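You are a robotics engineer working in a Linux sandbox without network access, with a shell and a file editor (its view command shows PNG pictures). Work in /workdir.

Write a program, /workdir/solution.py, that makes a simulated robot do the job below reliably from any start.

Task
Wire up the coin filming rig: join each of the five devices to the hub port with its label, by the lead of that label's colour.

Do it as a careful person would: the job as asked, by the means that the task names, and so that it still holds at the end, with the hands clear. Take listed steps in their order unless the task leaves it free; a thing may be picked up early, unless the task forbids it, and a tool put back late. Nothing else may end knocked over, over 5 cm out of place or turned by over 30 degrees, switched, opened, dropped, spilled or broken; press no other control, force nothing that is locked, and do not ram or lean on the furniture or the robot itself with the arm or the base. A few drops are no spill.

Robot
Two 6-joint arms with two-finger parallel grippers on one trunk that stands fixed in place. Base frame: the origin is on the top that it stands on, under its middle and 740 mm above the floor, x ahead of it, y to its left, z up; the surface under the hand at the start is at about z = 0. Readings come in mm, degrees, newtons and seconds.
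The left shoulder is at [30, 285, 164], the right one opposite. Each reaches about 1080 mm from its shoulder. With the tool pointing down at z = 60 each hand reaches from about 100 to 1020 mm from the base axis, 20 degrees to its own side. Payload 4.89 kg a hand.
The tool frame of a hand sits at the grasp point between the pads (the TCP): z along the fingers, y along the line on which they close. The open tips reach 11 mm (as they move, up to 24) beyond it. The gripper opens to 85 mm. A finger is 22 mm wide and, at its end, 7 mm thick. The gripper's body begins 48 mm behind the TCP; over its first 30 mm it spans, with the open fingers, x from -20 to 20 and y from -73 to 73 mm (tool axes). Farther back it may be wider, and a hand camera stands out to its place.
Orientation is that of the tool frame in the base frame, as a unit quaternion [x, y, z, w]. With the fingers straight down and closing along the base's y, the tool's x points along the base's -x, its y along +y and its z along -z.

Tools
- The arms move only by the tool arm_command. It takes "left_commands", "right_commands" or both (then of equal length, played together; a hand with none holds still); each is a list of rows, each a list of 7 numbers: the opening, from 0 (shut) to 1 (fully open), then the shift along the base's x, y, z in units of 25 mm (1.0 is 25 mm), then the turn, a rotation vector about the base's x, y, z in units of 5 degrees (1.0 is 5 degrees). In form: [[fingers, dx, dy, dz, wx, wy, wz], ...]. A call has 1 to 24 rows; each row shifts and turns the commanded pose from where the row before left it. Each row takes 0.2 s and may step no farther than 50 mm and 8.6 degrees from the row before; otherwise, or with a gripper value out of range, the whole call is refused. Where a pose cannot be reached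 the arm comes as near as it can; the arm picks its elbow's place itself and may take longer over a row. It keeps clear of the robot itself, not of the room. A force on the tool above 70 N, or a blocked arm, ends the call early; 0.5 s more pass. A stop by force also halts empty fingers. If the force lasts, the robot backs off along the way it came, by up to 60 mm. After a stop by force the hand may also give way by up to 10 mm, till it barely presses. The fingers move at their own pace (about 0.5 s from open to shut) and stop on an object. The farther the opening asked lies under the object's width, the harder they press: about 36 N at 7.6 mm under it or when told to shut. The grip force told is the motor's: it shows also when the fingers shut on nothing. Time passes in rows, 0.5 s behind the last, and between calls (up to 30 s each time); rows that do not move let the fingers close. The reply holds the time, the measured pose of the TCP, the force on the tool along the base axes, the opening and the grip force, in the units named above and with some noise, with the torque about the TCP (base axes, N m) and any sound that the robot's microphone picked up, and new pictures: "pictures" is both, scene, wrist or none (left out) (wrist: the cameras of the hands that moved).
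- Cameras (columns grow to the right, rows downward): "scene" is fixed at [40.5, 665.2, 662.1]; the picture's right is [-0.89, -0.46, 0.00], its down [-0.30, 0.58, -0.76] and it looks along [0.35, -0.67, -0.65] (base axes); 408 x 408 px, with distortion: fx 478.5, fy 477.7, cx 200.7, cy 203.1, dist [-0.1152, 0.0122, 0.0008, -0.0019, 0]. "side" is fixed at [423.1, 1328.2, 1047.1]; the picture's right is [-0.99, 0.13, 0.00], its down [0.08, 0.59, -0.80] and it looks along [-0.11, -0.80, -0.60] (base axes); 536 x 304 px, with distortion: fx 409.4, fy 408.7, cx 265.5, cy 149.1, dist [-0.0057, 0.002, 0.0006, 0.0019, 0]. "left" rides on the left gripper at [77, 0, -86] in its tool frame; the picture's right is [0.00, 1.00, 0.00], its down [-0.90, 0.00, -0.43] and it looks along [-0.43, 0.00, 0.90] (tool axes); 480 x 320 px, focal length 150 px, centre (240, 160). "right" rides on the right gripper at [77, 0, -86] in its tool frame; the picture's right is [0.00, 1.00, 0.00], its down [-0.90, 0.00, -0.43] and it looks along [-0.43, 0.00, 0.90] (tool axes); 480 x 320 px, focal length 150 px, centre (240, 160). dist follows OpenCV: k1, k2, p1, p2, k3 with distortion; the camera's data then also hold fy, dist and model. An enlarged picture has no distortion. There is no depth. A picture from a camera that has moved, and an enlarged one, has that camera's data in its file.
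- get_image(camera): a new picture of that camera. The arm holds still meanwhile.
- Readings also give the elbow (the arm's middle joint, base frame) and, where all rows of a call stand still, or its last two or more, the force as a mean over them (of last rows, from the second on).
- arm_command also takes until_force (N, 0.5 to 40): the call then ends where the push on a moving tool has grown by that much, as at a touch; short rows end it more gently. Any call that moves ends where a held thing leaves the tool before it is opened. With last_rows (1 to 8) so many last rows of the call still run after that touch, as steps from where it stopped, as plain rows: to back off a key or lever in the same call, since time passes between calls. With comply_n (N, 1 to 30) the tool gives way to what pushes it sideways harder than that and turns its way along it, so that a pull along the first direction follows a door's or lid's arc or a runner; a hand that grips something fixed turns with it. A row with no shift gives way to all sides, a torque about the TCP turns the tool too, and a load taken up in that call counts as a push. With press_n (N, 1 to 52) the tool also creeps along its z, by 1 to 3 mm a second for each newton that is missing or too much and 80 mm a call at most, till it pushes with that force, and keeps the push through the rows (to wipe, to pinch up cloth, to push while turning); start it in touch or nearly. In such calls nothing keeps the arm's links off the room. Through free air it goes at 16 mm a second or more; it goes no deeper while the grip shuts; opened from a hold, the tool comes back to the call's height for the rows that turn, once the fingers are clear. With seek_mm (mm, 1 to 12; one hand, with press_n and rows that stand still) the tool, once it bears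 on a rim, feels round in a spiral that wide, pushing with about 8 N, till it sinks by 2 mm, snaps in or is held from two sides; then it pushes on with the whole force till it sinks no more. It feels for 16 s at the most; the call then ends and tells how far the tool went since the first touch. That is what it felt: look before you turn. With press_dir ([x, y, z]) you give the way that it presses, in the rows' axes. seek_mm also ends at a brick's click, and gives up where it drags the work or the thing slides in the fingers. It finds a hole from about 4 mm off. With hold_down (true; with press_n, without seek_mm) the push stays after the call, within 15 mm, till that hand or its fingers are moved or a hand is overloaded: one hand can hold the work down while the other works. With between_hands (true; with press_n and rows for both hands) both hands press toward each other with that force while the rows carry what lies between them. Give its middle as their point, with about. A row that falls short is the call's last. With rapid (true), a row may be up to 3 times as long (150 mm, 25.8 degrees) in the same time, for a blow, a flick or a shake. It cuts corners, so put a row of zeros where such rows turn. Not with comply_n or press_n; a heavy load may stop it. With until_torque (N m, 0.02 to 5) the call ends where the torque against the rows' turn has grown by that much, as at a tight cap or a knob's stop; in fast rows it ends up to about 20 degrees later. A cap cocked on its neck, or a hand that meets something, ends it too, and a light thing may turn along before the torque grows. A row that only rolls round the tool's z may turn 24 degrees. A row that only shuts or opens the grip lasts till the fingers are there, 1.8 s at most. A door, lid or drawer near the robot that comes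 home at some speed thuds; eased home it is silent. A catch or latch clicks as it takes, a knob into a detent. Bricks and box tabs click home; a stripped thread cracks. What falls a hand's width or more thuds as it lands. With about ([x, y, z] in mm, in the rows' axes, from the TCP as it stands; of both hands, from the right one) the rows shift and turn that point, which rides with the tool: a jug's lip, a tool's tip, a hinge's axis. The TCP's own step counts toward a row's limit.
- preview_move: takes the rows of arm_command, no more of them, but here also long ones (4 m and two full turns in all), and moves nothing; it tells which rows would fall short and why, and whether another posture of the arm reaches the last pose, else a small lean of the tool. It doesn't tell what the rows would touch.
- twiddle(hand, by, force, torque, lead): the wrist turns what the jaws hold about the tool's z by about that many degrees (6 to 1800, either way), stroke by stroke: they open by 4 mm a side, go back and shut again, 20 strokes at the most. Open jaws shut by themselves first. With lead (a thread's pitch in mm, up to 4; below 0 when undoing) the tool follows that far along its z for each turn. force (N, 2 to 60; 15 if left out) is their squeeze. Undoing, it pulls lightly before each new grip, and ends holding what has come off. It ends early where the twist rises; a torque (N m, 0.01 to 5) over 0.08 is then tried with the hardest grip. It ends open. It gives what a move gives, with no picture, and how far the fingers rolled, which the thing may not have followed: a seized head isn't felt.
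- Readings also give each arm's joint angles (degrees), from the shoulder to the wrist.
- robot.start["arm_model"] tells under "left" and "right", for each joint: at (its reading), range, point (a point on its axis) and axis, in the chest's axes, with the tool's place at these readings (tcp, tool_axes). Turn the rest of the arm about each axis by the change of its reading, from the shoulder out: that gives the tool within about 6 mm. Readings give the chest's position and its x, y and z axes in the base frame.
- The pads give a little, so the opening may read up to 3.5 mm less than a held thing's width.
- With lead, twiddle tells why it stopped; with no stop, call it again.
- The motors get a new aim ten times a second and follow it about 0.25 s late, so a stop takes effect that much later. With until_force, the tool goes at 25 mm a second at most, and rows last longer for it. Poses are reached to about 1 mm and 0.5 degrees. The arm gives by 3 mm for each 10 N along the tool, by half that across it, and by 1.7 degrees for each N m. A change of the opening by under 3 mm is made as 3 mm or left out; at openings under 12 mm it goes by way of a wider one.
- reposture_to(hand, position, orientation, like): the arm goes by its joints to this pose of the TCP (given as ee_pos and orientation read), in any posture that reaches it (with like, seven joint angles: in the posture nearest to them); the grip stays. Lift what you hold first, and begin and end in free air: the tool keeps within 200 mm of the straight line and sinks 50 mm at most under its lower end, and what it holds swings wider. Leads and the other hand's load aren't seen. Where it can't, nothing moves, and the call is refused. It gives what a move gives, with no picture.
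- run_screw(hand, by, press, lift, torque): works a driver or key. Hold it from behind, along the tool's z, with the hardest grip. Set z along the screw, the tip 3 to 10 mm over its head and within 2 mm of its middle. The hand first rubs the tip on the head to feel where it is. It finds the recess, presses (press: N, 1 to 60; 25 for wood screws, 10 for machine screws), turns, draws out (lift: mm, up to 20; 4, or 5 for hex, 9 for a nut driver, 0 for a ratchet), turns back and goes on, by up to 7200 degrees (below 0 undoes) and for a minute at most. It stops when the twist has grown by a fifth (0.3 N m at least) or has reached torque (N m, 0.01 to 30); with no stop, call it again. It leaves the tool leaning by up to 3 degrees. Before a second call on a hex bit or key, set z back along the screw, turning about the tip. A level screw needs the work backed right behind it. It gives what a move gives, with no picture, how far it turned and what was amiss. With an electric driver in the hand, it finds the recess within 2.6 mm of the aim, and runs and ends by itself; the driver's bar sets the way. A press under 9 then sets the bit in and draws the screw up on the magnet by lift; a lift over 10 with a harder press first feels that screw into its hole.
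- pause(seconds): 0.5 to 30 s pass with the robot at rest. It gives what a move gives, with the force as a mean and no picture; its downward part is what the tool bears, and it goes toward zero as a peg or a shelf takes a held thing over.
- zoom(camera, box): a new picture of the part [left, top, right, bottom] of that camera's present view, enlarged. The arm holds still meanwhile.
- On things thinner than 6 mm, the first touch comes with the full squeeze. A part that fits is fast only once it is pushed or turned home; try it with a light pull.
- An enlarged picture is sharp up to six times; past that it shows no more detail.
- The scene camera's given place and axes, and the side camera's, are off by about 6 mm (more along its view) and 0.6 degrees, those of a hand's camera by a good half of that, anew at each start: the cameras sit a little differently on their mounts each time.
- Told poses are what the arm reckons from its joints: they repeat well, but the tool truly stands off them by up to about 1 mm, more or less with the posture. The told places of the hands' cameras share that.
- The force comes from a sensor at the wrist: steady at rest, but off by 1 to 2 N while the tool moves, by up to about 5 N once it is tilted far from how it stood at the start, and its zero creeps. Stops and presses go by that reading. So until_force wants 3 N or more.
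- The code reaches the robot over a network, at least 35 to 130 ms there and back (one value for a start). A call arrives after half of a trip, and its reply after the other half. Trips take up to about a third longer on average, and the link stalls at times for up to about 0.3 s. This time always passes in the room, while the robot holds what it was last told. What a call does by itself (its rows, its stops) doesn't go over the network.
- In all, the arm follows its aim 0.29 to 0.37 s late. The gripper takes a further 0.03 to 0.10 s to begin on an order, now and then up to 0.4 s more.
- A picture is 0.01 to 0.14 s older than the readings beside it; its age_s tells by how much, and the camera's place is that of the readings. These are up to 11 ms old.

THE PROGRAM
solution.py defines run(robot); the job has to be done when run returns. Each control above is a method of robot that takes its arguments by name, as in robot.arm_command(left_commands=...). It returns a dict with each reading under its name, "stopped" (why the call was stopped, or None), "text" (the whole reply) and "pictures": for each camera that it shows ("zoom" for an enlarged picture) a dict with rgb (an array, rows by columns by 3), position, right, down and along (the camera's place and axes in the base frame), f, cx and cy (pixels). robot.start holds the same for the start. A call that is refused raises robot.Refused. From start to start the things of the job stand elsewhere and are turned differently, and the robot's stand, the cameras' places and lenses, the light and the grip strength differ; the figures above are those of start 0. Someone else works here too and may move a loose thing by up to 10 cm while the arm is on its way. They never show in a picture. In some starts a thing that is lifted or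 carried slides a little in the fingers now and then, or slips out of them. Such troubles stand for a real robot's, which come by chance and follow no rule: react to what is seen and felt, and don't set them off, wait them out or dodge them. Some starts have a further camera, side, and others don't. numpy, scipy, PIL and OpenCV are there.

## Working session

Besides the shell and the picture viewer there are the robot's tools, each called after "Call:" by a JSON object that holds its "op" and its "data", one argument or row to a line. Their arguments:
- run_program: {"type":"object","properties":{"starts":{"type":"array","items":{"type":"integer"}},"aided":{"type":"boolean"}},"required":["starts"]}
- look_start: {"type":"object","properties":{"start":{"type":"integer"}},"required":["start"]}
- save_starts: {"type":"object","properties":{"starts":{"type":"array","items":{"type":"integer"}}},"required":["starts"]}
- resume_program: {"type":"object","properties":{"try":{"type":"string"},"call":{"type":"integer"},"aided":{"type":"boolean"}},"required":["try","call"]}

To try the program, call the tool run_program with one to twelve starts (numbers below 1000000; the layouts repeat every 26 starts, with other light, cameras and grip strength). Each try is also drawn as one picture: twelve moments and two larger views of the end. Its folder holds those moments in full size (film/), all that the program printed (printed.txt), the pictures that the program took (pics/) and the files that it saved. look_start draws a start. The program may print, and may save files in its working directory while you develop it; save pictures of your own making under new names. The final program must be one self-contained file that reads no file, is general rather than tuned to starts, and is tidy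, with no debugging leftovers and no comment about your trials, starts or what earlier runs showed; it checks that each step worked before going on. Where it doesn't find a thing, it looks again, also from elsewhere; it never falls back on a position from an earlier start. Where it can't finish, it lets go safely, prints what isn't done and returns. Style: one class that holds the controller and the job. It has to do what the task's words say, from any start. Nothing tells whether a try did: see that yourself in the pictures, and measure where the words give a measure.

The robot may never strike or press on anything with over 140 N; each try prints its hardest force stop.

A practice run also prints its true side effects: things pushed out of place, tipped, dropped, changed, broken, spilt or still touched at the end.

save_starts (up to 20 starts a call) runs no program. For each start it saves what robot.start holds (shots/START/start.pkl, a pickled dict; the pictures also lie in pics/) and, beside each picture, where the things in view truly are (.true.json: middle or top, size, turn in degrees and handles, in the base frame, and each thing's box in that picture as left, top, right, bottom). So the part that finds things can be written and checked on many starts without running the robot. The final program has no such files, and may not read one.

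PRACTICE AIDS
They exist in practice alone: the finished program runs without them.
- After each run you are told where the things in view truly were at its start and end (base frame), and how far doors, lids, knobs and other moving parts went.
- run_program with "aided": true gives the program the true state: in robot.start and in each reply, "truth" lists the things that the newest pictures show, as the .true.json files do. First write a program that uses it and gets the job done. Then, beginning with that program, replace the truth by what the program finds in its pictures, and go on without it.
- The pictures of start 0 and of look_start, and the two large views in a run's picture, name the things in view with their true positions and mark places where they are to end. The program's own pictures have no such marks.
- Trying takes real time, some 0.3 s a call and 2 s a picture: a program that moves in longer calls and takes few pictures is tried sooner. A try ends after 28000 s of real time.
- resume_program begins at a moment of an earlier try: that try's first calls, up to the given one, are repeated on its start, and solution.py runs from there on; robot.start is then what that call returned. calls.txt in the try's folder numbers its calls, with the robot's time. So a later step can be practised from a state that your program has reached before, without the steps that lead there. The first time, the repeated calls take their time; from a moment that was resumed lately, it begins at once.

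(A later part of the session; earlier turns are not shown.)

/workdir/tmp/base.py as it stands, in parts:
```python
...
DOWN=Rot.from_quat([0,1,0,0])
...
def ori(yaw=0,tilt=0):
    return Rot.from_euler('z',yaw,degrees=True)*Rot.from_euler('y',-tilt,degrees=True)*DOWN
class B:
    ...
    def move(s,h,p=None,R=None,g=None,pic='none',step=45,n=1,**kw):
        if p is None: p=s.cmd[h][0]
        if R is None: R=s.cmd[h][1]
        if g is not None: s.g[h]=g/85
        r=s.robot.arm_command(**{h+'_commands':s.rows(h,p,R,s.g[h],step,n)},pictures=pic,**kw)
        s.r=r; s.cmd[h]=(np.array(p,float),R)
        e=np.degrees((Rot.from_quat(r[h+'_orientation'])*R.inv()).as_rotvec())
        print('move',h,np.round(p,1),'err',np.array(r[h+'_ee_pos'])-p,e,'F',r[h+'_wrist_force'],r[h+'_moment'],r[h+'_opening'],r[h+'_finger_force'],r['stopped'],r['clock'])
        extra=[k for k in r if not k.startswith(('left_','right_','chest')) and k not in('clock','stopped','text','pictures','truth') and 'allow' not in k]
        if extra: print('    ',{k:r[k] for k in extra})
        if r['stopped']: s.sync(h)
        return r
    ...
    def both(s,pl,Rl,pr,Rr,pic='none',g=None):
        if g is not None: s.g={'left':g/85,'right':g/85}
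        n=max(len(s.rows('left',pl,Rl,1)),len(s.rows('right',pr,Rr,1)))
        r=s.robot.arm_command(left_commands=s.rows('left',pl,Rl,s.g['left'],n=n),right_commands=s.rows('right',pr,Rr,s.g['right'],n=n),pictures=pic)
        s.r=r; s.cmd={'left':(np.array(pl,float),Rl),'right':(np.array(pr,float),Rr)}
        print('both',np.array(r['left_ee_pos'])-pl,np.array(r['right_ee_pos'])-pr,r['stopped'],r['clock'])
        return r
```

Call:
{"op": "run_program", "data": {
  "starts": [0,1,2,3,4,5,6,7,8,9,10,11]
}}

```text
start 0: the program ran to its end; ended at 8 s after 25 calls; force stops 0; side effects: none; picture: runs/009_start0/film.png
truly, at the start (base frame, mm): yellow lead middle [211.0, 103.0, 3.0]; yellow plug middle [140.0, 200.0, 6.0], turned 26.0 degrees; yellow plug middle [167.0, 228.0, 6.0], turned 22.0 degrees; red lead middle [286.0, 107.0, 4.0]; red plug middle [311.0, 240.0, 6.0], turned -19.0 degrees; red plug middle [350.0, 214.0, 6.0], turned -16.0 degrees; blue lead middle [169.0, 52.0, 3.0]; blue plug middle [244.0, -59.0, 6.0], turned -145.0 degrees; blue plug middle [258.0, -26.0, 6.0], turned -140.0 degrees; white lead middle [281.0, -117.0, 3.0]; white plug middle [336.0, -233.0, 6.0], turned -144.0 degrees; white plug middle [373.0, -206.0, 6.0], turned -144.0 degrees; green lead middle [272.0, -370.0, 3.0]; green plug middle [222.0, -489.0, 6.0], turned 168.0 degrees; green plug middle [267.0, -499.0, 6.0], turned 168.0 degrees; preview monitor middle [465.0, -230.0, 91.0], turned -90.0 degrees
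truly, at the end (base frame, mm): yellow lead middle [211.0, 103.0, 3.0]; yellow plug middle [140.0, 200.0, 6.0], turned 26.0 degrees; yellow plug middle [167.0, 228.0, 6.0], turned 22.0 degrees; red lead middle [286.0, 107.0, 4.0]; red plug middle [311.0, 240.0, 6.0], turned -19.0 degrees; red plug middle [350.0, 214.0, 6.0], turned -16.0 degrees; blue lead middle [169.0, 52.0, 3.0]; blue plug middle [244.0, -59.0, 6.0], turned -145.0 degrees; blue plug middle [258.0, -26.0, 6.0], turned -140.0 degrees; white lead middle [281.0, -117.0, 3.0]; white plug middle [336.0, -233.0, 6.0], turned -144.0 degrees; white plug middle [373.0, -206.0, 6.0], turned -144.0 degrees; green lead middle [272.0, -370.0, 3.0]; green plug middle [222.0, -489.0, 6.0], turned 168.0 degrees; green plug middle [267.0, -499.0, 6.0], turned 168.0 degrees; ring light middle [442.0, 338.0, 126.0], turned -71.0 degrees
both [0. 0. 0.] [0.  0.1 0. ] None 0.9
both [-0.8 -0.1 -0.6] [ 0.3 -0.3 -0.2] None 3.0
both [-0.3  0.  -0.1] [0.  0.3 0. ] None 4.1
both [-0.3 -0.4  0.5] [0.1 0.  0.8] None 6.0
both [-0.1 -0.6 -0.3] [ 0.   0.  -0.3] None 7.8

start 1: the program ran to its end; ended at 9 s after 25 calls; force stops 0; side effects: none; picture: runs/009_start1/film.png
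truly, at the start (base frame, mm): yellow lead middle [313.0, 328.0, 10.0]; yellow plug middle [246.0, 415.0, 6.0], turned 28.0 degrees; yellow plug middle [287.0, 437.0, 6.0], turned 28.0 degrees; red lead middle [213.0, 174.0, 6.0]; red plug middle [175.0, 297.0, 6.0], turned 2.0 degrees; red plug middle [223.0, 305.0, 6.0], turned 7.0 degrees; blue lead middle [200.0, 174.0, 3.0]; blue plug middle [115.0, 79.0, 6.0], turned 150.0 degrees; blue plug middle [154.0, 55.0, 6.0], turned 151.0 degrees; white lead middle [266.0, 51.0, 4.0]; white plug middle [242.0, -71.0, 7.0], turned 177.0 degrees; white plug middle [282.0, -77.0, 6.0], turned 176.0 degrees; green lead middle [222.0, -89.0, 3.0]; green plug middle [138.0, -188.0, 6.0], turned 151.0 degrees; green plug middle [178.0, -212.0, 6.0], turned 150.0 degrees; preview monitor middle [398.0, -134.0, 91.0], turned -90.0 degrees
truly, at the end (base frame, mm): yellow lead middle [313.0, 328.0, 10.0]; yellow plug middle [246.0, 415.0, 6.0], turned 28.0 degrees; yellow plug middle [287.0, 437.0, 6.0], turned 28.0 degrees; red lead middle [213.0, 174.0, 6.0]; red plug middle [175.0, 297.0, 6.0], turned 2.0 degrees; red plug middle [223.0, 305.0, 6.0], turned 7.0 degrees; blue lead middle [200.0, 174.0, 3.0]; blue plug middle [115.0, 79.0, 6.0], turned 150.0 degrees; blue plug middle [154.0, 55.0, 6.0], turned 151.0 degrees; white lead middle [266.0, 51.0, 4.0]; white plug middle [242.0, -71.0, 7.0], turned 177.0 degrees; white plug middle [282.0, -77.0, 6.0], turned 176.0 degrees; green lead middle [222.0, -89.0, 3.0]; green plug middle [138.0, -188.0, 6.0], turned 151.0 degrees; green plug middle [178.0, -212.0, 6.0], turned 150.0 degrees; video camera middle [404.0, -277.0, 110.0], turned -87.0 degrees
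both [ 0.   0.  -0.1] [-0.2 -0.1  0. ] None 0.9
both [-1.1 -0.3 -0.2] [ 0.2  0.8 -0.4] None 3.7
both [ 0.1 -0.4  0. ] [ 0.2  0.2 -0.5] None 4.8
both [-0.1 -0.7  0. ] [0.1 0.1 0.5] None 7.0
both [-0.4 -0.6 -0.3] [ 0.2 -0.4  0.2] None 9.1

start 2: the program ran to its end; ended at 11 s after 25 calls; force stops 0; side effects: none; picture: runs/009_start2/film.png
truly, at the start (base frame, mm): yellow lead middle [163.0, 199.0, 3.0]; yellow plug middle [105.0, 312.0, 6.0], turned 17.0 degrees; yellow plug middle [149.0, 326.0, 6.0], turned 17.0 degrees; red lead middle [370.0, 79.0, 3.0]; red plug middle [317.0, 211.0, 6.0], turned 10.0 degrees; red plug middle [370.0, 195.0, 6.0], turned 24.0 degrees; blue lead middle [106.0, 107.0, 3.0]; blue plug middle [140.0, -16.0, 6.0], turned -154.0 degrees; blue plug middle [181.0, 4.0, 6.0], turned -154.0 degrees; white lead middle [361.0, -43.0, 4.0]; white plug middle [305.0, -163.0, 6.0], turned 168.0 degrees; white plug middle [359.0, -168.0, 6.0], turned 161.0 degrees; green lead middle [230.0, -275.0, 3.0]; green plug middle [176.0, -393.0, 6.0], turned 166.0 degrees; green plug middle [221.0, -405.0, 6.0], turned 166.0 degrees; video camera middle [465.0, -320.0, 110.0], turned -90.0 degrees
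truly, at the end (base frame, mm): yellow lead middle [163.0, 199.0, 3.0]; red lead middle [370.0, 79.0, 3.0]; red plug middle [317.0, 211.0, 6.0], turned 10.0 degrees; red plug middle [370.0, 195.0, 6.0], turned 24.0 degrees; blue lead middle [106.0, 107.0, 3.0]; blue plug middle [140.0, -16.0, 6.0], turned -154.0 degrees; blue plug middle [181.0, 4.0, 6.0], turned -154.0 degrees; white lead middle [361.0, -43.0, 4.0]; white plug middle [305.0, -163.0, 6.0], turned 168.0 degrees; white plug middle [359.0, -168.0, 6.0], turned 161.0 degrees; green lead middle [230.0, -275.0, 3.0]; green plug middle [176.0, -393.0, 6.0], turned 166.0 degrees; green plug middle [221.0, -405.0, 6.0], turned 166.0 degrees; video camera middle [465.0, -320.0, 110.0], turned -90.0 degrees; microphone middle [465.0, 270.0, 96.0], turned -90.0 degrees; ring light middle [465.0, 370.0, 126.0], turned -90.0 degrees
both [-0.1  0.1  0.1] [-0.7  0.1  0.7] None 1.1
both [1.5 0.2 0.7] [-0.5  0.3 -0.4] None 4.4
both [0.5 0.2 0.4] [-0.1  0.3 -0.4] None 5.5
both [ 0.7  0.7 -0.2] [-0.5  0.3  0.6] None 8.7
both [ 0.   0.2 -0.4] [-0.5  0.7  0. ] None 10.7

start 3: the program ran to its end; ended at 9 s after 25 calls; force stops 0; side effects: none; picture: runs/009_start3/film.png
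truly, at the start (base frame, mm): yellow lead middle [244.0, 229.0, 3.0]; yellow plug middle [220.0, 354.0, 6.0], turned 0.0 degrees; yellow plug middle [266.0, 355.0, 6.0], turned 0.0 degrees; red lead middle [304.0, 3.0, 3.0]; red plug middle [314.0, 137.0, 6.0], turned -15.0 degrees; red plug middle [356.0, 117.0, 6.0], turned -12.0 degrees; blue lead middle [144.0, -7.0, 3.0]; blue plug middle [176.0, -131.0, 6.0], turned -155.0 degrees; blue plug middle [217.0, -112.0, 6.0], turned -155.0 degrees; white lead middle [331.0, -62.0, 5.0]; white plug middle [308.0, -185.0, 6.0], turned -175.0 degrees; white plug middle [356.0, -190.0, 6.0], turned -179.0 degrees; green lead middle [214.0, -317.0, 3.0]; green plug middle [174.0, -441.0, 6.0], turned 172.0 degrees; green plug middle [219.0, -447.0, 6.0], turned 172.0 degrees; video microscope middle [465.0, 120.0, 105.0], turned -90.0 degrees
truly, at the end (base frame, mm): yellow lead middle [244.0, 229.0, 3.0]; yellow plug middle [220.0, 354.0, 6.0], turned 0.0 degrees; yellow plug middle [266.0, 355.0, 6.0], turned 0.0 degrees; red lead middle [304.0, 3.0, 3.0]; red plug middle [314.0, 137.0, 6.0], turned -15.0 degrees; red plug middle [356.0, 117.0, 6.0], turned -12.0 degrees; blue lead middle [144.0, -7.0, 3.0]; blue plug middle [176.0, -131.0, 6.0], turned -155.0 degrees; blue plug middle [217.0, -112.0, 6.0], turned -155.0 degrees; white lead middle [331.0, -62.0, 5.0]; white plug middle [308.0, -185.0, 6.0], turned -175.0 degrees; white plug middle [356.0, -190.0, 6.0], turned -179.0 degrees; green lead middle [214.0, -317.0, 3.0]; green plug middle [174.0, -441.0, 6.0], turned 172.0 degrees; green plug middle [219.0, -447.0, 6.0], turned 172.0 degrees; microphone middle [435.0, 218.0, 96.0], turned -91.0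 degrees
both [0. 0. 0.] [0. 0. 0.] None 1.6
both [ 0.3 -0.5 -0.6] [ 0.  -0.3 -0.2] None 3.7
both [ 0.1 -0.2  0.2] [-0.2 -0.7 -0.1] None 4.8
both [-0.6 -0.4  0. ] [0.1 0.4 0.9] None 6.6
both [ 0.  -0.5  0.2] [ 0.2 -0.4  0. ] None 8.4

start 4: the program ran to its end; ended at 8 s after 25 calls; force stops 0; side effects: none; picture: runs/009_start4/film.png
truly, at the start (base frame, mm): yellow lead middle [303.0, 198.0, 3.0]; yellow plug middle [283.0, 296.0, 6.0], turned 37.0 degrees; yellow plug middle [320.0, 324.0, 6.0], turned 37.0 degrees; red lead middle [281.0, 9.0, 3.0]; red plug middle [315.0, 135.0, 6.0], turned -25.0 degrees; red plug middle [356.0, 116.0, 6.0], turned -25.0 degrees; blue lead middle [179.0, 8.0, 3.0]; blue plug middle [204.0, -117.0, 6.0], turned -158.0 degrees; blue plug middle [246.0, -101.0, 6.0], turned -157.0 degrees; white lead middle [364.0, -114.0, 3.0]; white plug middle [294.0, -218.0, 6.0], turned 151.0 degrees; white plug middle [335.0, -240.0, 6.0], turned 151.0 degrees; green lead middle [248.0, -371.0, 3.0]; video camera middle [459.0, -373.0, 110.0], turned -86.0 degrees; microphone middle [465.0, 220.0, 96.0], turned -90.0 degrees; video microscope middle [465.0, 120.0, 105.0], turned -90.0 degrees
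truly, at the end (base frame, mm): yellow lead middle [303.0, 198.0, 3.0]; yellow plug middle [283.0, 296.0, 6.0], turned 37.0 degrees; yellow plug middle [320.0, 324.0, 6.0], turned 37.0 degrees; red lead middle [281.0, 9.0, 3.0]; red plug middle [315.0, 135.0, 6.0], turned -25.0 degrees; red plug middle [356.0, 116.0, 6.0], turned -25.0 degrees; blue lead middle [179.0, 8.0, 3.0]; blue plug middle [204.0, -117.0, 6.0], turned -158.0 degrees; blue plug middle [246.0, -101.0, 6.0], turned -157.0 degrees; white lead middle [364.0, -114.0, 3.0]; white plug middle [294.0, -218.0, 6.0], turned 151.0 degrees; white plug middle [335.0, -240.0, 6.0], turned 151.0 degrees; green lead middle [248.0, -371.0, 3.0]; green plug middle [231.0, -499.0, 6.0], turned -177.0 degrees; green plug middle [277.0, -497.0, 6.0], turned -177.0 degrees; ring light middle [461.0, 333.0, 126.0], turned -86.0 degrees
both [0. 0. 0.] [ 0.   0.  -0.2] None 0.9
both [-0.1 -0.3 -0.5] [-0.5  0.1 -0.6] None 3.0
both [ 0.4 -0.3  0. ] [0.2 0.  0.3] None 4.1
both [ 0.  -0.2  0.5] [-0.4  0.   0.1] None 6.2
both [ 0.1 -0.1 -0.7] [0.1 0.1 0. ] None 8.2

start 5: the program ran to its end; ended at 8 s after 25 calls; force stops 0; side effects: none; picture: runs/009_start5/film.png
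truly, at the start (base frame, mm): yellow lead middle [230.0, 288.0, 3.0]; yellow plug middle [172.0, 396.0, 6.0], turned 28.0 degrees; yellow plug middle [213.0, 417.0, 6.0], turned 28.0 degrees; red lead middle [338.0, 112.0, 4.0]; red plug middle [279.0, 223.0, 6.0], turned 11.0 degrees; red plug middle [317.0, 243.0, 6.0], turned 21.0 degrees; blue lead middle [293.0, 140.0, 4.0]; blue plug middle [190.0, 55.0, 6.0], turned 141.0 degrees; blue plug middle [234.0, 32.0, 8.0], turned 135.0 degrees; white lead middle [273.0, -27.0, 3.0]; white plug middle [276.0, -158.0, 6.0], turned -150.0 degrees; white plug middle [316.0, -135.0, 6.0], turned -150.0 degrees; green lead middle [224.0, -253.0, 3.0]; green plug middle [191.0, -378.0, 6.0], turned 176.0 degrees; green plug middle [237.0, -382.0, 6.0], turned 176.0 degrees; preview monitor middle [465.0, -180.0, 91.0], turned -90.0 degrees
truly, at the end (base frame, mm): yellow lead middle [230.0, 288.0, 3.0]; yellow plug middle [172.0, 396.0, 6.0], turned 28.0 degrees; yellow plug middle [213.0, 417.0, 6.0], turned 28.0 degrees; red lead middle [338.0, 112.0, 4.0]; red plug middle [279.0, 223.0, 6.0], turned 11.0 degrees; red plug middle [317.0, 243.0, 6.0], turned 21.0 degrees; blue lead middle [293.0, 140.0, 4.0]; blue plug middle [190.0, 55.0, 6.0], turned 141.0 degrees; blue plug middle [234.0, 32.0, 8.0], turned 135.0 degrees; white lead middle [273.0, -27.0, 3.0]; white plug middle [276.0, -158.0, 6.0], turned -150.0 degrees; white plug middle [316.0, -135.0, 6.0], turned -150.0 degrees; green lead middle [224.0, -253.0, 3.0]; green plug middle [191.0, -378.0, 6.0], turned 176.0 degrees; green plug middle [237.0, -382.0, 6.0], turned 176.0 degrees; ring light middle [420.0, 375.0, 126.0], turned -89.0 degrees
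both [ 0.   0.2 -0.1] [0.1 0.2 0.4] None 0.9
both [ 0.3  0.2 -0.2] [-0.3  0.4 -0.2] None 3.0
both [ 0.   0.4 -0.4] [ 0.5 -0.4  0.2] None 4.0
both [-0.2 -0.3  0.7] [-0.2 -0.5  0. ] None 6.1
both [ 0.   0.  -0.2] [ 0.4 -0.1 -0.1] None 8.1

start 6: the program ran to its end; ended at 9 s after 25 calls; force stops 0; side effects: none; picture: runs/009_start6/film.png
truly, at the start (base frame, mm): yellow lead middle [239.0, 199.0, 3.0]; yellow plug middle [144.0, 285.0, 6.0], turned 37.0 degrees; yellow plug middle [181.0, 313.0, 6.0], turned 37.0 degrees; red lead middle [271.0, -19.0, 4.0]; red plug middle [297.0, 109.0, 6.0], turned -25.0 degrees; red plug middle [343.0, 89.0, 6.0], turned -17.0 degrees; blue lead middle [232.0, -2.0, 3.0]; blue plug middle [157.0, -107.0, 6.0], turned 155.0 degrees; blue plug middle [201.0, -124.0, 6.0], turned 153.0 degrees; white lead middle [309.0, -54.0, 3.0]; white plug middle [307.0, -179.0, 6.0], turned -170.0 degrees; white plug middle [352.0, -176.0, 6.0], turned -169.0 degrees; green lead middle [256.0, -202.0, 3.0]; green plug middle [259.0, -332.0, 6.0], turned -169.0 degrees; green plug middle [304.0, -323.0, 6.0], turned -169.0 degrees; video camera middle [427.0, -368.0, 110.0], turned -88.0 degrees
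truly, at the end (base frame, mm): yellow lead middle [239.0, 199.0, 3.0]; yellow plug middle [144.0, 285.0, 6.0], turned 37.0 degrees; yellow plug middle [181.0, 313.0, 6.0], turned 37.0 degrees; red lead middle [271.0, -19.0, 4.0]; red plug middle [297.0, 109.0, 6.0], turned -25.0 degrees; red plug middle [343.0, 89.0, 6.0], turned -17.0 degrees; blue lead middle [232.0, -2.0, 3.0]; blue plug middle [157.0, -107.0, 6.0], turned 155.0 degrees; blue plug middle [201.0, -124.0, 6.0], turned 153.0 degrees; white lead middle [309.0, -54.0, 3.0]; white plug middle [307.0, -179.0, 6.0], turned -170.0 degrees; white plug middle [352.0, -176.0, 6.0], turned -169.0 degrees; green lead middle [256.0, -202.0, 3.0]; green plug middle [259.0, -332.0, 6.0], turned -169.0 degrees; green plug middle [304.0, -323.0, 6.0], turned -169.0 degrees; video camera middle [427.0, -368.0, 110.0], turned -88.0 degrees
both [ 0.  -0.1 -0.1] [-0.4 -0.1 -0.4] None 1.2
both [-0.3 -0.2  0.1] [-0.9 -0.7 -0.2] None 3.3
both [-0.2 -0.2 -0.1] [-0.3 -0.7 -0.2] None 4.5
both [-0.4 -0.1  0.3] [-1.  -0.2 -0.1] None 6.6
both [-0.5  0.3  0.4] [-0.7 -0.7  0.2] None 8.6

start 7: the program ran to its end; ended at 9 s after 25 calls; force stops 0; side effects: none; picture: runs/009_start7/film.png
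truly, at the start (base frame, mm): yellow lead middle [232.0, 229.0, 3.0]; yellow plug middle [181.0, 346.0, 6.0], turned 13.0 degrees; yellow plug middle [226.0, 357.0, 6.0], turned 13.0 degrees; red lead middle [365.0, 57.0, 3.0]; red plug middle [322.0, 172.0, 6.0], turned 23.0 degrees; red plug middle [364.0, 190.0, 6.0], turned 23.0 degrees; blue lead middle [251.0, 4.0, 3.0]; blue plug middle [226.0, -121.0, 6.0], turned 179.0 degrees; blue plug middle [272.0, -122.0, 6.0], turned 179.0 degrees; white lead middle [353.0, -242.0, 3.0]; white plug middle [327.0, -367.0, 6.0], turned 179.0 degrees; white plug middle [373.0, -368.0, 6.0], turned 179.0 degrees; green lead middle [255.0, -375.0, 3.0]; green plug middle [259.0, -505.0, 6.0], turned -168.0 degrees; green plug middle [304.0, -495.0, 6.0], turned -168.0 degrees; video camera middle [459.0, -373.0, 110.0], turned -91.0 degrees
truly, at the end (base frame, mm): yellow lead middle [232.0, 229.0, 3.0]; yellow plug middle [181.0, 346.0, 6.0], turned 13.0 degrees; yellow plug middle [226.0, 357.0, 6.0], turned 13.0 degrees; red lead middle [365.0, 57.0, 3.0]; red plug middle [322.0, 172.0, 6.0], turned 23.0 degrees; red plug middle [364.0, 190.0, 6.0], turned 23.0 degrees; blue lead middle [251.0, 4.0, 3.0]; blue plug middle [226.0, -121.0, 6.0], turned 179.0 degrees; blue plug middle [272.0, -122.0, 6.0], turned 179.0 degrees; white lead middle [353.0, -242.0, 3.0]; white plug middle [327.0, -367.0, 6.0], turned 179.0 degrees; white plug middle [373.0, -368.0, 6.0], turned 179.0 degrees; green lead middle [255.0, -375.0, 3.0]; green plug middle [259.0, -505.0, 6.0], turned -168.0 degrees; green plug middle [304.0, -495.0, 6.0], turned -168.0 degrees; ring light middle [449.0, 326.0, 126.0], turned -86.0 degrees
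both [0. 0. 0.] [0. 0. 0.] None 1.0
both [-0.1 -0.6  0.1] [ 0.3  0.4 -0.1] None 3.3
both [-0.4 -0.6  0. ] [0.  0.3 0. ] None 4.5
both [-0.2 -0.3  1.2] [-0.1  0.1  1. ] None 7.0
both [0.3 0.2 0.5] [-0.2 -0.4  0.6] None 9.2

start 8: the program ran to its end; ended at 9 s after 25 calls; force stops 0; side effects: none; picture: runs/009_start8/film.png
truly, at the start (base frame, mm): yellow lead middle [320.0, 205.0, 6.0]; yellow plug middle [235.0, 297.0, 6.0], turned 34.0 degrees; yellow plug middle [273.0, 323.0, 6.0], turned 34.0 degrees; red lead middle [252.0, 63.0, 4.0]; red plug middle [286.0, 188.0, 6.0], turned -25.0 degrees; red plug middle [328.0, 169.0, 6.0], turned -25.0 degrees; blue lead middle [221.0, -92.0, 3.0]; blue plug middle [218.0, -219.0, 6.0], turned -171.0 degrees; blue plug middle [263.0, -212.0, 6.0], turned -171.0 degrees; white lead middle [365.0, -197.0, 3.0]; white plug middle [315.0, -312.0, 6.0], turned 163.0 degrees; white plug middle [359.0, -326.0, 6.0], turned 163.0 degrees; green lead middle [175.0, -271.0, 3.0]; green plug middle [224.0, -391.0, 6.0], turned -147.0 degrees; green plug middle [263.0, -366.0, 6.0], turned -147.0 degrees; video microscope middle [465.0, 70.0, 105.0], turned -90.0 degrees
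truly, at the end (base frame, mm): yellow lead middle [320.0, 205.0, 6.0]; yellow plug middle [235.0, 297.0, 6.0], turned 34.0 degrees; yellow plug middle [273.0, 323.0, 6.0], turned 34.0 degrees; red lead middle [252.0, 63.0, 4.0]; red plug middle [286.0, 188.0, 6.0], turned -25.0 degrees; red plug middle [328.0, 169.0, 6.0], turned -25.0 degrees; blue lead middle [221.0, -92.0, 3.0]; blue plug middle [218.0, -219.0, 6.0], turned -171.0 degrees; blue plug middle [263.0, -212.0, 6.0], turned -171.0 degrees; white lead middle [365.0, -197.0, 3.0]; white plug middle [315.0, -312.0, 6.0], turned 163.0 degrees; white plug middle [359.0, -326.0, 6.0], turned 163.0 degrees; green lead middle [175.0, -271.0, 3.0]; green plug middle [224.0, -391.0, 6.0], turned -147.0 degrees; green plug middle [263.0, -366.0, 6.0], turned -147.0 degrees; ring light middle [447.0, 274.0, 126.0], turned -85.0 degrees
both [ 0.1 -0.1  0. ] [-0.1  0.1  0.4] None 1.1
both [ 0.4  0.1 -0.5] [-0.1  0.4  0.6] None 3.7
both [ 1.   0.1 -0.3] [-0.4  0.3  0. ] None 4.8
both [-0.1  0.2  0.6] [-0.1  0.6  0.1] None 7.1
both [ 0.3  0.  -0.1] [-0.3  0.4  0.1] None 9.2

start 9: the program ran to its end; ended at 8 s after 25 calls; force stops 0; side effects: none; picture: runs/009_start9/film.png
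truly, at the start (base frame, mm): yellow lead middle [314.0, 314.0, 3.0]; yellow plug middle [236.0, 416.0, 6.0], turned 27.0 degrees; yellow plug middle [277.0, 437.0, 6.0], turned 27.0 degrees; red lead middle [355.0, 228.0, 4.0]; red plug middle [337.0, 357.0, 6.0], turned -2.0 degrees; red plug middle [383.0, 355.0, 6.0], turned -2.0 degrees; blue lead middle [269.0, 68.0, 3.0]; blue plug middle [218.0, -49.0, 6.0], turned 167.0 degrees; blue plug middle [263.0, -60.0, 6.0], turned 167.0 degrees; white lead middle [303.0, -79.0, 3.0]; white plug middle [276.0, -206.0, 6.0], turned -176.0 degrees; white plug middle [322.0, -203.0, 6.0], turned -176.0 degrees; green lead middle [173.0, -157.0, 3.0]; green plug middle [93.0, -260.0, 6.0], turned 152.0 degrees; green plug middle [134.0, -281.0, 6.0], turned 152.0 degrees; microphone middle [465.0, 320.0, 96.0], turned -90.0 degrees
truly, at the end (base frame, mm): yellow lead middle [314.0, 314.0, 3.0]; yellow plug middle [236.0, 416.0, 6.0], turned 27.0 degrees; yellow plug middle [277.0, 437.0, 6.0], turned 27.0 degrees; red lead middle [355.0, 228.0, 4.0]; red plug middle [337.0, 357.0, 6.0], turned -2.0 degrees; red plug middle [383.0, 355.0, 6.0], turned -2.0 degrees; blue lead middle [269.0, 68.0, 3.0]; blue plug middle [218.0, -49.0, 6.0], turned 167.0 degrees; blue plug middle [263.0, -60.0, 6.0], turned 167.0 degrees; white lead middle [303.0, -79.0, 3.0]; white plug middle [276.0, -206.0, 6.0], turned -176.0 degrees; white plug middle [322.0, -203.0, 6.0], turned -176.0 degrees; green lead middle [173.0, -157.0, 3.0]; green plug middle [93.0, -260.0, 6.0], turned 152.0 degrees; green plug middle [134.0, -281.0, 6.0], turned 152.0 degrees; video camera middle [454.0, -277.0, 110.0], turned -89.0 degrees
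both [-0.2  0.   0.4] [0.  0.1 0. ] None 1.0
both [-0.2 -0.4  0.1] [-0.1  0.3 -0.2] None 3.4
both [-0.6 -0.3 -0.3] [0.3 0.4 0.5] None 4.5
both [-0.7  0.   0.6] [-0.2 -0.2  0.9] None 6.4
both [-0.1 -0.7 -0.1] [ 0.  -0.2  0. ] None 8.3

start 10: the program ran to its end; ended at 10 s after 25 calls; force stops 0; side effects: none; picture: runs/009_start10/film.png
truly, at the start (base frame, mm): yellow lead middle [286.0, 322.0, 3.0]; yellow plug middle [299.0, 406.0, 6.0], turned 31.0 degrees; yellow plug middle [339.0, 430.0, 6.0], turned 31.0 degrees; red lead middle [368.0, 203.0, 4.0]; red plug middle [292.0, 293.0, 6.0], turned 29.0 degrees; red plug middle [332.0, 315.0, 6.0], turned 29.0 degrees; blue lead middle [269.0, 98.0, 3.0]; blue plug middle [188.0, 0.0, 6.0], turned 151.0 degrees; blue plug middle [228.0, -23.0, 6.0], turned 151.0 degrees; white lead middle [358.0, -113.0, 3.0]; white plug middle [331.0, -238.0, 6.0], turned 178.0 degrees; white plug middle [377.0, -240.0, 6.0], turned 178.0 degrees; green lead middle [85.0, -198.0, 3.0]; green plug middle [136.0, -318.0, 6.0], turned -146.0 degrees; green plug middle [174.0, -292.0, 6.0], turned -146.0 degrees; preview monitor middle [465.0, -130.0, 91.0], turned -90.0 degrees
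truly, at the end (base frame, mm): yellow lead middle [286.0, 322.0, 3.0]; yellow plug middle [299.0, 406.0, 6.0], turned 31.0 degrees; yellow plug middle [339.0, 430.0, 6.0], turned 31.0 degrees; red lead middle [368.0, 203.0, 4.0]; red plug middle [292.0, 293.0, 6.0], turned 29.0 degrees; red plug middle [332.0, 315.0, 6.0], turned 29.0 degrees; blue lead middle [269.0, 98.0, 3.0]; blue plug middle [188.0, 0.0, 6.0], turned 151.0 degrees; blue plug middle [228.0, -23.0, 6.0], turned 151.0 degrees; white lead middle [358.0, -113.0, 3.0]; white plug middle [331.0, -238.0, 6.0], turned 178.0 degrees; white plug middle [377.0, -240.0, 6.0], turned 178.0 degrees; green lead middle [85.0, -198.0, 3.0]; green plug middle [136.0, -318.0, 6.0], turned -146.0 degrees; green plug middle [174.0, -292.0, 6.0], turned -146.0 degrees; video camera middle [465.0, -270.0, 110.0], turned -90.0 degrees
both [ 0.   0.  -0.1] [0. 0. 0.] None 0.8
both [ 0.  -0.5 -0.5] [-0.4  0.4 -0.7] None 3.5
both [-0.3 -0.8 -0.4] [ 0.3  0.7 -0.4] None 4.6
both [-0.3  0.   0.3] [-0.2  0.   0.1] None 7.1
both [ 0.1 -0.2 -0.8] [-0.1  0.  -1. ] None 9.2

start 11: the program ran to its end; ended at 9 s after 25 calls; force stops 0; side effects: none; picture: runs/009_start11/film.png
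truly, at the start (base frame, mm): yellow lead middle [151.0, 248.0, 3.0]; yellow plug middle [206.0, 363.0, 6.0], turned -36.0 degrees; yellow plug middle [244.0, 336.0, 6.0], turned -36.0 degrees; red lead middle [321.0, 22.0, 3.0]; red plug middle [334.0, 153.0, 6.0], turned -21.0 degrees; red plug middle [378.0, 136.0, 6.0], turned -10.0 degrees; blue lead middle [178.0, -40.0, 3.0]; blue plug middle [184.0, -168.0, 6.0], turned -167.0 degrees; blue plug middle [229.0, -157.0, 6.0], turned -167.0 degrees; white lead middle [314.0, -92.0, 3.0]; white plug middle [292.0, -227.0, 6.0], turned -178.0 degrees; white plug middle [338.0, -205.0, 6.0], turned 171.0 degrees; green lead middle [207.0, -228.0, 25.0]; green plug middle [208.0, -337.0, 6.0], turned -155.0 degrees; green plug middle [250.0, -318.0, 6.0], turned -155.0 degrees; microphone middle [465.0, 220.0, 96.0], turned -90.0 degrees
truly, at the end (base frame, mm): yellow lead middle [151.0, 248.0, 3.0]; yellow plug middle [206.0, 363.0, 6.0], turned -36.0 degrees; yellow plug middle [244.0, 336.0, 6.0], turned -36.0 degrees; red lead middle [321.0, 22.0, 3.0]; red plug middle [334.0, 153.0, 6.0], turned -21.0 degrees; red plug middle [378.0, 136.0, 6.0], turned -10.0 degrees; blue lead middle [178.0, -40.0, 3.0]; blue plug middle [184.0, -168.0, 6.0], turned -167.0 degrees; blue plug middle [229.0, -157.0, 6.0], turned -167.0 degrees; white lead middle [314.0, -92.0, 3.0]; white plug middle [292.0, -227.0, 6.0], turned -178.0 degrees; white plug middle [338.0, -205.0, 6.0], turned 171.0 degrees; green lead middle [207.0, -228.0, 25.0]; green plug middle [208.0, -337.0, 6.0], turned -155.0 degrees; green plug middle [250.0, -318.0, 6.0], turned -155.0 degrees; ring light middle [405.0, 332.0, 126.0], turned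 -79.0 degrees
both [0.2 0.  0.3] [ 0.2  0.2 -0.2] None 1.1
both [ 0.1 -0.6 -0.5] [-0.6  0.  -0.1] None 3.6
both [ 0.5 -0.4 -0.1] [0.3 0.1 0.3] None 4.7
both [-0.4 -0.6  0.6] [-0.4  0.   0.2] None 6.5
both [-0.2 -0.8 -0.3] [ 0.4 -0.4 -0.5] None 8.4
```

```bash
cd /workdir; cat tmp/base.py > solution.py; cat >> solution.py <<'E'
def run(robot):
    b=B(robot); data=[]
    import builtins
    def shot(h,box,tag):
        c=robot.zoom(camera=h,box=box)['pictures']['zoom']
        data.append(dict(c,hand=h,tag=tag,box=box,pos=b.r[h+'_ee_pos'],quat=b.r[h+'_orientation'],opening=b.r[h+'_opening'],joints=b.r[h+'_joint angles']))
    def at(h,p,k,tag):
        R=Rot.from_quat(b.r[h+'_orientation']).as_matrix(); C=b.r[h+'_ee_pos']+R@[77,0,-86]
        d=np.array([[0,1,0],[-.9026,0,-.4305],[-.4305,0,.9026]])@R.T@(np.array(p)-C)
        u,v=240+150.3*d[0]/d[2],160+150.3*d[1]/d[2]; w,hh=int(240/k),int(160/k)
        u=int(np.clip(u,w,480-w)); v=int(np.clip(v,hh,320-hh))
        shot(h,[u-w,v-hh,u+w,v+hh],tag)
    up=lambda h: np.r_[b.cmd[h][0][:2],max(b.cmd[h][0][2],340)]
    b.both(up('left'),DOWN,up('right'),DOWN)
    b.both([270,286,340],DOWN,[270,-286,340],DOWN)
    b.both([290,286,130],ori(0,-10),[290,-286,130],ori(0,-10),g=40)
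    for g in (40,85,26):
        b.both([290,286,130],ori(0,-10),[290,-286,130],ori(0,-10),g=g)
        for h in('left','right'):
            if g<80: shot(h,[186,160,294,232],'fingers')
            else: shot(h,[140,170,230,230],'fingers'); shot(h,[250,170,340,230],'fingers')
    b.both([300,286,300],DOWN,[300,-286,300],DOWN,g=85)
    for h,s in(('left',1),('right',-1)):
        for p,yaw,tilt in [([330,-38,150],0,5),([320,-38,110],0,35),([330,-90,150],40,10),([330,14,150],-40,10),([320,-70,150],70,20),([320,-6,150],-70,20),([280,-38,200],0,15)]:
            b.move(h,p,ori(yaw,tilt))
            for y in (22,-98): at(h,[415,y,36],4,'hub')
        # plugs from all round
        for c,yaws in ([([311,240,6],(70,-20)),([167,228,6],(110,20))] if s>0 else [([258,-26,6],(-50,-140)),([336,-233,6],(-54,-130)),([267,-499,6],(-100,-10))]):
            for yaw in yaws:
                hh=h
                d=np.array([np.cos(np.radians(yaw)),np.sin(np.radians(yaw)),0])
                b.move(hh,np.r_[b.cmd[hh][0][:2],170],None)
                p=np.array(c)+[0,0,90]
                if c[1]<-400: p=np.array([330,-430,110])
                if c[0]<200: p=np.array([230,228,110])
                b.move(hh,np.r_[p[:2],170],ori(yaw,0))
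                b.move(hh,p,ori(yaw,0))
                at(hh,c,6,'plug')
        b.move(h,np.r_[b.cmd[h][0][:2],300])
        b.move(h,[300,286*s,300],DOWN)
    pickle.dump(data,open('data.pkl','wb'))
E
sed -i "s/        print('move',h/        if r['stopped'] or np.linalg.norm(np.array(r[h+'_ee_pos'])-p)>3: print('move',h/; s/        print('both',/        if r['stopped']: print('both',/" solution.py
```

```text
(no output)
```

Call:
{"op": "run_program", "data": {
  "starts": [0,26,52,78]
}}

```text
start 0: the program ran to its end; ended at 107 s after 101 calls; force stops 0; side effects: none; picture: runs/010_start0/film.png
truly, at the start (base frame, mm): yellow lead middle [211.0, 103.0, 3.0]; yellow plug middle [140.0, 200.0, 6.0], turned 26.0 degrees; yellow plug middle [167.0, 228.0, 6.0], turned 22.0 degrees; red lead middle [286.0, 107.0, 4.0]; red plug middle [311.0, 240.0, 6.0], turned -19.0 degrees; red plug middle [350.0, 214.0, 6.0], turned -16.0 degrees; blue lead middle [169.0, 52.0, 3.0]; blue plug middle [244.0, -59.0, 6.0], turned -145.0 degrees; blue plug middle [258.0, -26.0, 6.0], turned -140.0 degrees; white lead middle [281.0, -117.0, 3.0]; white plug middle [336.0, -233.0, 6.0], turned -144.0 degrees; white plug middle [373.0, -206.0, 6.0], turned -144.0 degrees; green lead middle [272.0, -370.0, 3.0]; green plug middle [222.0, -489.0, 6.0], turned 168.0 degrees; green plug middle [267.0, -499.0, 6.0], turned 168.0 degrees; preview monitor middle [465.0, -230.0, 91.0], turned -90.0 degrees
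truly, at the end (base frame, mm): yellow lead middle [211.0, 103.0, 3.0]; yellow plug middle [140.0, 200.0, 6.0], turned 26.0 degrees; yellow plug middle [167.0, 228.0, 6.0], turned 22.0 degrees; red lead middle [286.0, 107.0, 4.0]; red plug middle [311.0, 240.0, 6.0], turned -19.0 degrees; red plug middle [350.0, 214.0, 6.0], turned -16.0 degrees; blue lead middle [169.0, 52.0, 3.0]; blue plug middle [244.0, -59.0, 6.0], turned -145.0 degrees; blue plug middle [258.0, -26.0, 6.0], turned -140.0 degrees; white lead middle [281.0, -117.0, 3.0]; white plug middle [336.0, -233.0, 6.0], turned -144.0 degrees; white plug middle [373.0, -206.0, 6.0], turned -144.0 degrees; green lead middle [272.0, -370.0, 3.0]; green plug middle [222.0, -489.0, 6.0], turned 168.0 degrees; green plug middle [267.0, -499.0, 6.0], turned 168.0 degrees; ring light middle [442.0, 338.0, 126.0], turned -71.0 degrees
     {'right hand out of reach, approached as far as the arm can': 'row 12 (row 12: joint 6 at its end (1 is at the shoulder); short by 1.0 mm and 7.0 degrees)'}
move right [258. -26. 170.] err [ 2.5 -1.3  1.4] [0.18 0.19 9.8 ] F [-0.6, -0.7, 0.2] [0.1, -0.08, -0.02] 85.1 0.1 None 84.8
move right [ 336 -233  170] err [ 2.6 -1.6  0.6] [-0.31  0.16  9.84] F [-0.6, -0.2, 0.7] [0.02, -0.09, -0.01] 85.1 0.1 None 87.7
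move right [ 336 -233   96] err [ 2.6 -1.2  1.3] [-0.36  0.31  9.84] F [-0.1, -0.5, 0.3] [0.07, -0.03, -0.01] 85.1 0.1 None 88.8
move right [ 336 -233  170] err [ 2.8 -1.1  0.9] [0.17 0.46 9.59] F [-0.2, -0.3, 0.1] [0.04, -0.02, -0.01] 85.1 0.1 None 92.6
move right [ 336 -233   96] err [ 2.8 -1.4  1.3] [0.12 0.56 9.75] F [-0.6, -0.2, 0.3] [0.03, -0.08, 0.01] 85.1 0.0 None 93.7
move right [ 336. -233.  170.] err [ 2.7 -1.3  0.7] [0.21 0.35 9.75] F [-0.4, -0.1, 0.2] [0.01, -0.06, -0.02] 85.1 0.0 None 94.9
move right [ 330 -430  170] err [ 3.1 -0.9  0.5] [-0.31  0.19  9.68] F [-0.3, 0.1, 0.1] [-0.01, -0.04, -0.01] 85.1 0.0 None 96.8
move right [ 300 -286  300] err [ 2.8 -1.1  1.1] [-0.34 -0.11  9.76] F [0.3, -0.4, 0.4] [0.05, 0.04, 0.0] 85.1 0.1 None 106.6

start 26: the program ran to its end; ended at 111 s after 101 calls; force stops 0; side effects: none; picture: runs/010_start26/film.png
truly, at the start (base frame, mm): yellow lead middle [211.0, 103.0, 3.0]; yellow plug middle [140.0, 200.0, 6.0], turned 26.0 degrees; yellow plug middle [167.0, 228.0, 6.0], turned 22.0 degrees; red lead middle [286.0, 107.0, 4.0]; red plug middle [311.0, 240.0, 6.0], turned -19.0 degrees; red plug middle [350.0, 214.0, 6.0], turned -16.0 degrees; blue lead middle [169.0, 52.0, 3.0]; blue plug middle [244.0, -59.0, 6.0], turned -145.0 degrees; blue plug middle [258.0, -26.0, 6.0], turned -140.0 degrees; white lead middle [281.0, -117.0, 3.0]; white plug middle [336.0, -233.0, 6.0], turned -144.0 degrees; white plug middle [373.0, -206.0, 6.0], turned -144.0 degrees; green lead middle [272.0, -369.0, 3.0]; green plug middle [222.0, -489.0, 6.0], turned 168.0 degrees; green plug middle [267.0, -499.0, 6.0], turned 168.0 degrees; video microscope middle [465.0, 120.0, 105.0], turned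 -90.0 degrees
truly, at the end (base frame, mm): yellow lead middle [211.0, 103.0, 3.0]; yellow plug middle [140.0, 200.0, 6.0], turned 26.0 degrees; yellow plug middle [167.0, 228.0, 6.0], turned 22.0 degrees; red lead middle [286.0, 107.0, 4.0]; red plug middle [311.0, 240.0, 6.0], turned -19.0 degrees; red plug middle [350.0, 214.0, 6.0], turned -16.0 degrees; blue lead middle [169.0, 52.0, 3.0]; blue plug middle [244.0, -59.0, 6.0], turned -145.0 degrees; blue plug middle [258.0, -26.0, 6.0], turned -140.0 degrees; white lead middle [281.0, -117.0, 3.0]; white plug middle [336.0, -233.0, 6.0], turned -144.0 degrees; white plug middle [373.0, -206.0, 6.0], turned -144.0 degrees; green lead middle [272.0, -369.0, 3.0]; green plug middle [222.0, -489.0, 6.0], turned 168.0 degrees; green plug middle [267.0, -499.0, 6.0], turned 168.0 degrees; ring light middle [441.0, 338.0, 126.0], turned -71.0 degrees
move right [258 -26 170] err [ 2.3 -1.8  1.2] [0.11 0.04 9.8 ] F [0.2, 0.3, -0.2] [-0.07, 0.03, 0.0] 85.2 0.1 None 86.6
     {'right hand out of reach, approached as far as the arm can': 'row 12 (row 12: joint 6 at its end (1 is at the shoulder); short by 1.0 mm and 7.0 degrees)'}
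move right [258 -26  96] err [ 1.9 -2.1  1.5] [0.07 0.15 9.8 ] F [0.2, -0.2, 0.3] [0.01, 0.03, 0.01] 85.2 0.1 None 87.7
move right [258. -26. 170.] err [ 2.1 -2.   1.5] [0.11 0.04 9.8 ] F [0.4, 0.0, 0.1] [0.0, 0.06, -0.01] 85.2 0.1 None 89.1
move right [ 336 -233  170] err [ 2.1 -2.1  1.5] [-0.36  0.31  9.84] F [0.2, 0.2, 0.3] [-0.05, 0.04, -0.01] 85.2 0.0 None 92.0
move right [ 336 -233   96] err [ 2.4 -1.7  1.6] [-0.61  0.31  9.69] F [0.4, 0.4, 0.1] [-0.08, 0.05, 0.01] 85.2 0.0 None 93.1
move right [ 336. -233.  170.] err [ 2.3 -1.7  1.6] [-0.46  0.11  9.69] F [0.4, -0.1, 0.0] [0.0, 0.06, -0.01] 85.2 0.0 None 94.3
move right [ 336 -233  170] err [ 2.5 -1.8  1.2] [0.01 0.26 9.75] F [0.0, -0.2, -0.3] [0.01, 0.01, 0.0] 85.2 0.0 None 97.0
move right [ 336 -233   96] err [ 2.3 -1.9  1.4] [-0.04  0.36  9.9 ] F [0.1, 0.3, 0.5] [-0.05, 0.01, 0.01] 85.2 0.0 None 98.1
move right [ 336. -233.  170.] err [ 2.4 -2.3  1.9] [-0.05  0.1   9.9 ] F [0.6, -0.1, -0.2] [0.02, 0.08, -0.01] 85.2 0.1 None 99.3
move right [ 330. -430.  170.] err [ 2.5 -1.8  1.8] [-0.16  0.01  9.92] F [0.3, 0.0, -0.1] [-0.01, 0.05, -0.01] 85.2 0.2 None 103.3
move right [ 330 -430  170] err [ 2.6 -1.6  1.3] [-0.01 -0.11 10.  ] F [0.1, -0.1, -0.2] [0.0, 0.01, -0.01] 85.2 0.1 None 106.4
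move right [ 330. -430.  300.] err [ 2.3 -1.6  1.8] [-0.02 -0.23  9.89] F [0.2, 0.0, -0.3] [-0.02, 0.03, -0.01] 85.2 0.1 None 109.5

start 52: the program ran to its end; ended at 106 s after 101 calls; force stops 0; side effects: none; picture: runs/010_start52/film.png
truly, at the start (base frame, mm): yellow lead middle [211.0, 103.0, 3.0]; yellow plug middle [140.0, 200.0, 6.0], turned 26.0 degrees; yellow plug middle [167.0, 228.0, 6.0], turned 22.0 degrees; red lead middle [286.0, 107.0, 4.0]; red plug middle [311.0, 240.0, 6.0], turned -19.0 degrees; red plug middle [350.0, 214.0, 6.0], turned -16.0 degrees; blue lead middle [169.0, 52.0, 3.0]; blue plug middle [244.0, -59.0, 6.0], turned -145.0 degrees; blue plug middle [258.0, -26.0, 6.0], turned -140.0 degrees; white lead middle [281.0, -117.0, 3.0]; white plug middle [336.0, -233.0, 6.0], turned -144.0 degrees; white plug middle [373.0, -206.0, 6.0], turned -144.0 degrees; green lead middle [272.0, -369.0, 3.0]; green plug middle [222.0, -489.0, 6.0], turned 168.0 degrees; green plug middle [267.0, -499.0, 6.0], turned 168.0 degrees; video microscope middle [465.0, 120.0, 105.0], turned -90.0 degrees
truly, at the end (base frame, mm): yellow lead middle [211.0, 103.0, 3.0]; yellow plug middle [140.0, 200.0, 6.0], turned 26.0 degrees; yellow plug middle [167.0, 228.0, 6.0], turned 22.0 degrees; red lead middle [286.0, 107.0, 4.0]; red plug middle [311.0, 240.0, 6.0], turned -19.0 degrees; red plug middle [350.0, 214.0, 6.0], turned -16.0 degrees; blue lead middle [169.0, 52.0, 3.0]; blue plug middle [244.0, -59.0, 6.0], turned -145.0 degrees; blue plug middle [258.0, -26.0, 6.0], turned -140.0 degrees; white lead middle [281.0, -117.0, 3.0]; white plug middle [336.0, -233.0, 6.0], turned -144.0 degrees; white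 plug middle [373.0, -206.0, 6.0], turned -144.0 degrees; green lead middle [272.0, -369.0, 3.0]; green plug middle [222.0, -489.0, 6.0], turned 168.0 degrees; green plug middle [267.0, -499.0, 6.0], turned 168.0 degrees; ring light middle [441.0, 338.0, 126.0], turned -71.0 degrees
move right [258 -26 170] err [ 2.6 -1.9  0.5] [ 0.11  0.04 10.05] F [-0.3, 0.0, -0.3] [-0.02, -0.03, -0.01] 84.8 0.0 None 83.1
     {'right hand out of reach, approached as far as the arm can': 'row 12 (row 12: joint 6 at its end (1 is at the shoulder); short by 1.0 mm and 7.0 degrees)'}
move right [258. -26. 170.] err [ 2.9 -2.1  1.4] [0.18 0.19 9.54] F [-0.7, -0.4, -0.8] [0.06, -0.11, -0.01] 84.8 0.1 None 85.3
move right [ 336 -233  170] err [ 2.4 -1.9  0.5] [-0.1   0.05  9.69] F [-0.2, 0.3, -0.2] [-0.06, -0.04, 0.0] 84.8 0.1 None 88.2
move right [ 336. -233.  170.] err [ 2.4 -1.8  0.5] [-0.15 -0.05  9.59] F [-0.2, -0.7, -0.6] [0.09, -0.03, 0.01] 84.8 0.0 None 90.3
move right [ 336 -233  170] err [ 2.3 -1.9  0.6] [0.01 0.26 9.75] F [-0.6, -0.2, -0.5] [0.01, -0.08, -0.01] 84.8 0.0 None 93.0
move right [ 336 -233   96] err [ 2.1 -2.3  1.1] [-0.04  0.36  9.9 ] F [-0.3, -0.2, 0.0] [0.02, -0.05, 0.0] 84.8 0.1 None 94.0
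move right [ 336. -233.  170.] err [ 2.6 -1.9  1.1] [-0.05  0.1   9.9 ] F [-0.8, -0.1, -0.5] [0.02, -0.13, -0.02] 84.8 0.1 None 95.1
move right [ 330. -430.  170.] err [ 2.5 -1.6  1.2] [-0.31  0.19  9.68] F [-0.3, 0.4, -0.9] [-0.05, -0.04, 0.0] 84.8 0.0 None 99.1
move right [ 330 -430  170] err [ 2.9 -1.5  0.7] [-0.25 -0.21  9.89] F [-1.0, -0.4, -0.8] [0.06, -0.16, -0.02] 84.8 0.1 None 102.1

start 78: the program ran to its end; ended at 114 s after 101 calls; force stops 0; side effects: none; picture: runs/010_start78/film.png
truly, at the start (base frame, mm): yellow lead middle [211.0, 103.0, 3.0]; yellow plug middle [140.0, 200.0, 6.0], turned 26.0 degrees; yellow plug middle [167.0, 228.0, 6.0], turned 22.0 degrees; red lead middle [286.0, 107.0, 4.0]; red plug middle [311.0, 240.0, 6.0], turned -19.0 degrees; red plug middle [350.0, 214.0, 6.0], turned -16.0 degrees; blue lead middle [169.0, 52.0, 3.0]; blue plug middle [244.0, -59.0, 6.0], turned -145.0 degrees; blue plug middle [258.0, -26.0, 6.0], turned -140.0 degrees; white lead middle [281.0, -117.0, 3.0]; white plug middle [336.0, -233.0, 6.0], turned -144.0 degrees; white plug middle [373.0, -206.0, 6.0], turned -144.0 degrees; green lead middle [272.0, -369.0, 3.0]; green plug middle [222.0, -489.0, 6.0], turned 168.0 degrees; green plug middle [267.0, -499.0, 6.0], turned 168.0 degrees; video camera middle [454.0, -371.0, 110.0], turned -94.0 degrees
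truly, at the end (base frame, mm): yellow lead middle [211.0, 103.0, 3.0]; yellow plug middle [140.0, 200.0, 6.0], turned 26.0 degrees; yellow plug middle [167.0, 228.0, 6.0], turned 22.0 degrees; red lead middle [286.0, 107.0, 4.0]; red plug middle [311.0, 240.0, 6.0], turned -19.0 degrees; red plug middle [350.0, 214.0, 6.0], turned -16.0 degrees; blue lead middle [169.0, 52.0, 3.0]; blue plug middle [244.0, -59.0, 6.0], turned -145.0 degrees; blue plug middle [258.0, -26.0, 6.0], turned -140.0 degrees; white lead middle [281.0, -117.0, 3.0]; white plug middle [336.0, -233.0, 6.0], turned -144.0 degrees; white plug middle [373.0, -206.0, 6.0], turned -144.0 degrees; green lead middle [272.0, -369.0, 3.0]; green plug middle [222.0, -489.0, 6.0], turned 168.0 degrees; green plug middle [267.0, -499.0, 6.0], turned 168.0 degrees; ring light middle [441.0, 338.0, 126.0], turned -71.0 degrees
move right [258 -26 170] err [ 2.6 -1.9  1.1] [0.03 0.25 9.54] F [-0.4, -0.3, -0.5] [0.05, -0.04, 0.01] 85.3 0.0 None 88.7
     {'right hand out of reach, approached as far as the arm can': 'row 12 (row 12: joint 6 at its end (1 is at the shoulder); short by 1.0 mm and 7.0 degrees)'}
move right [258 -26  96] err [ 2.3 -1.9  1.1] [0.03 0.25 9.69] F [-0.2, -1.0, 0.2] [0.14, -0.03, 0.02] 85.3 0.0 None 89.8
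move right [ 336 -233  170] err [ 2.7 -1.7  0.9] [-0.09  0.46  9.75] F [0.0, -0.6, -0.5] [0.09, 0.0, 0.0] 85.3 0.1 None 99.4
move right [ 336 -233   96] err [ 2.3 -1.7  1.4] [-0.04  0.36  9.84] F [0.0, 0.0, -0.1] [-0.01, 0.0, 0.02] 85.3 0.0 None 100.6
move right [ 336. -233.  170.] err [ 2.4 -1.8  0.9] [0.1  0.05 9.75] F [-0.5, -0.1, -0.8] [0.01, -0.07, 0.0] 85.3 0.1 None 101.9
move right [ 330. -430.  170.] err [ 2.4 -1.5  1.2] [-0.3   0.35  9.51] F [-0.5, -0.9, -0.4] [0.12, -0.05, 0.0] 85.3 0.0 None 106.2
move right [ 330 -430  110] err [ 2.  -2.   1.1] [-0.26 -0.32  9.66] F [-0.2, 0.3, 0.4] [-0.05, -0.04, 0.03] 85.3 0.1 None 110.5
move right [ 330. -430.  300.] err [ 2.4 -1.8  0.7] [-0.35 -0.08  9.66] F [0.1, -0.4, -0.2] [0.05, 0.02, 0.0] 85.3 0.0 None 112.5
```

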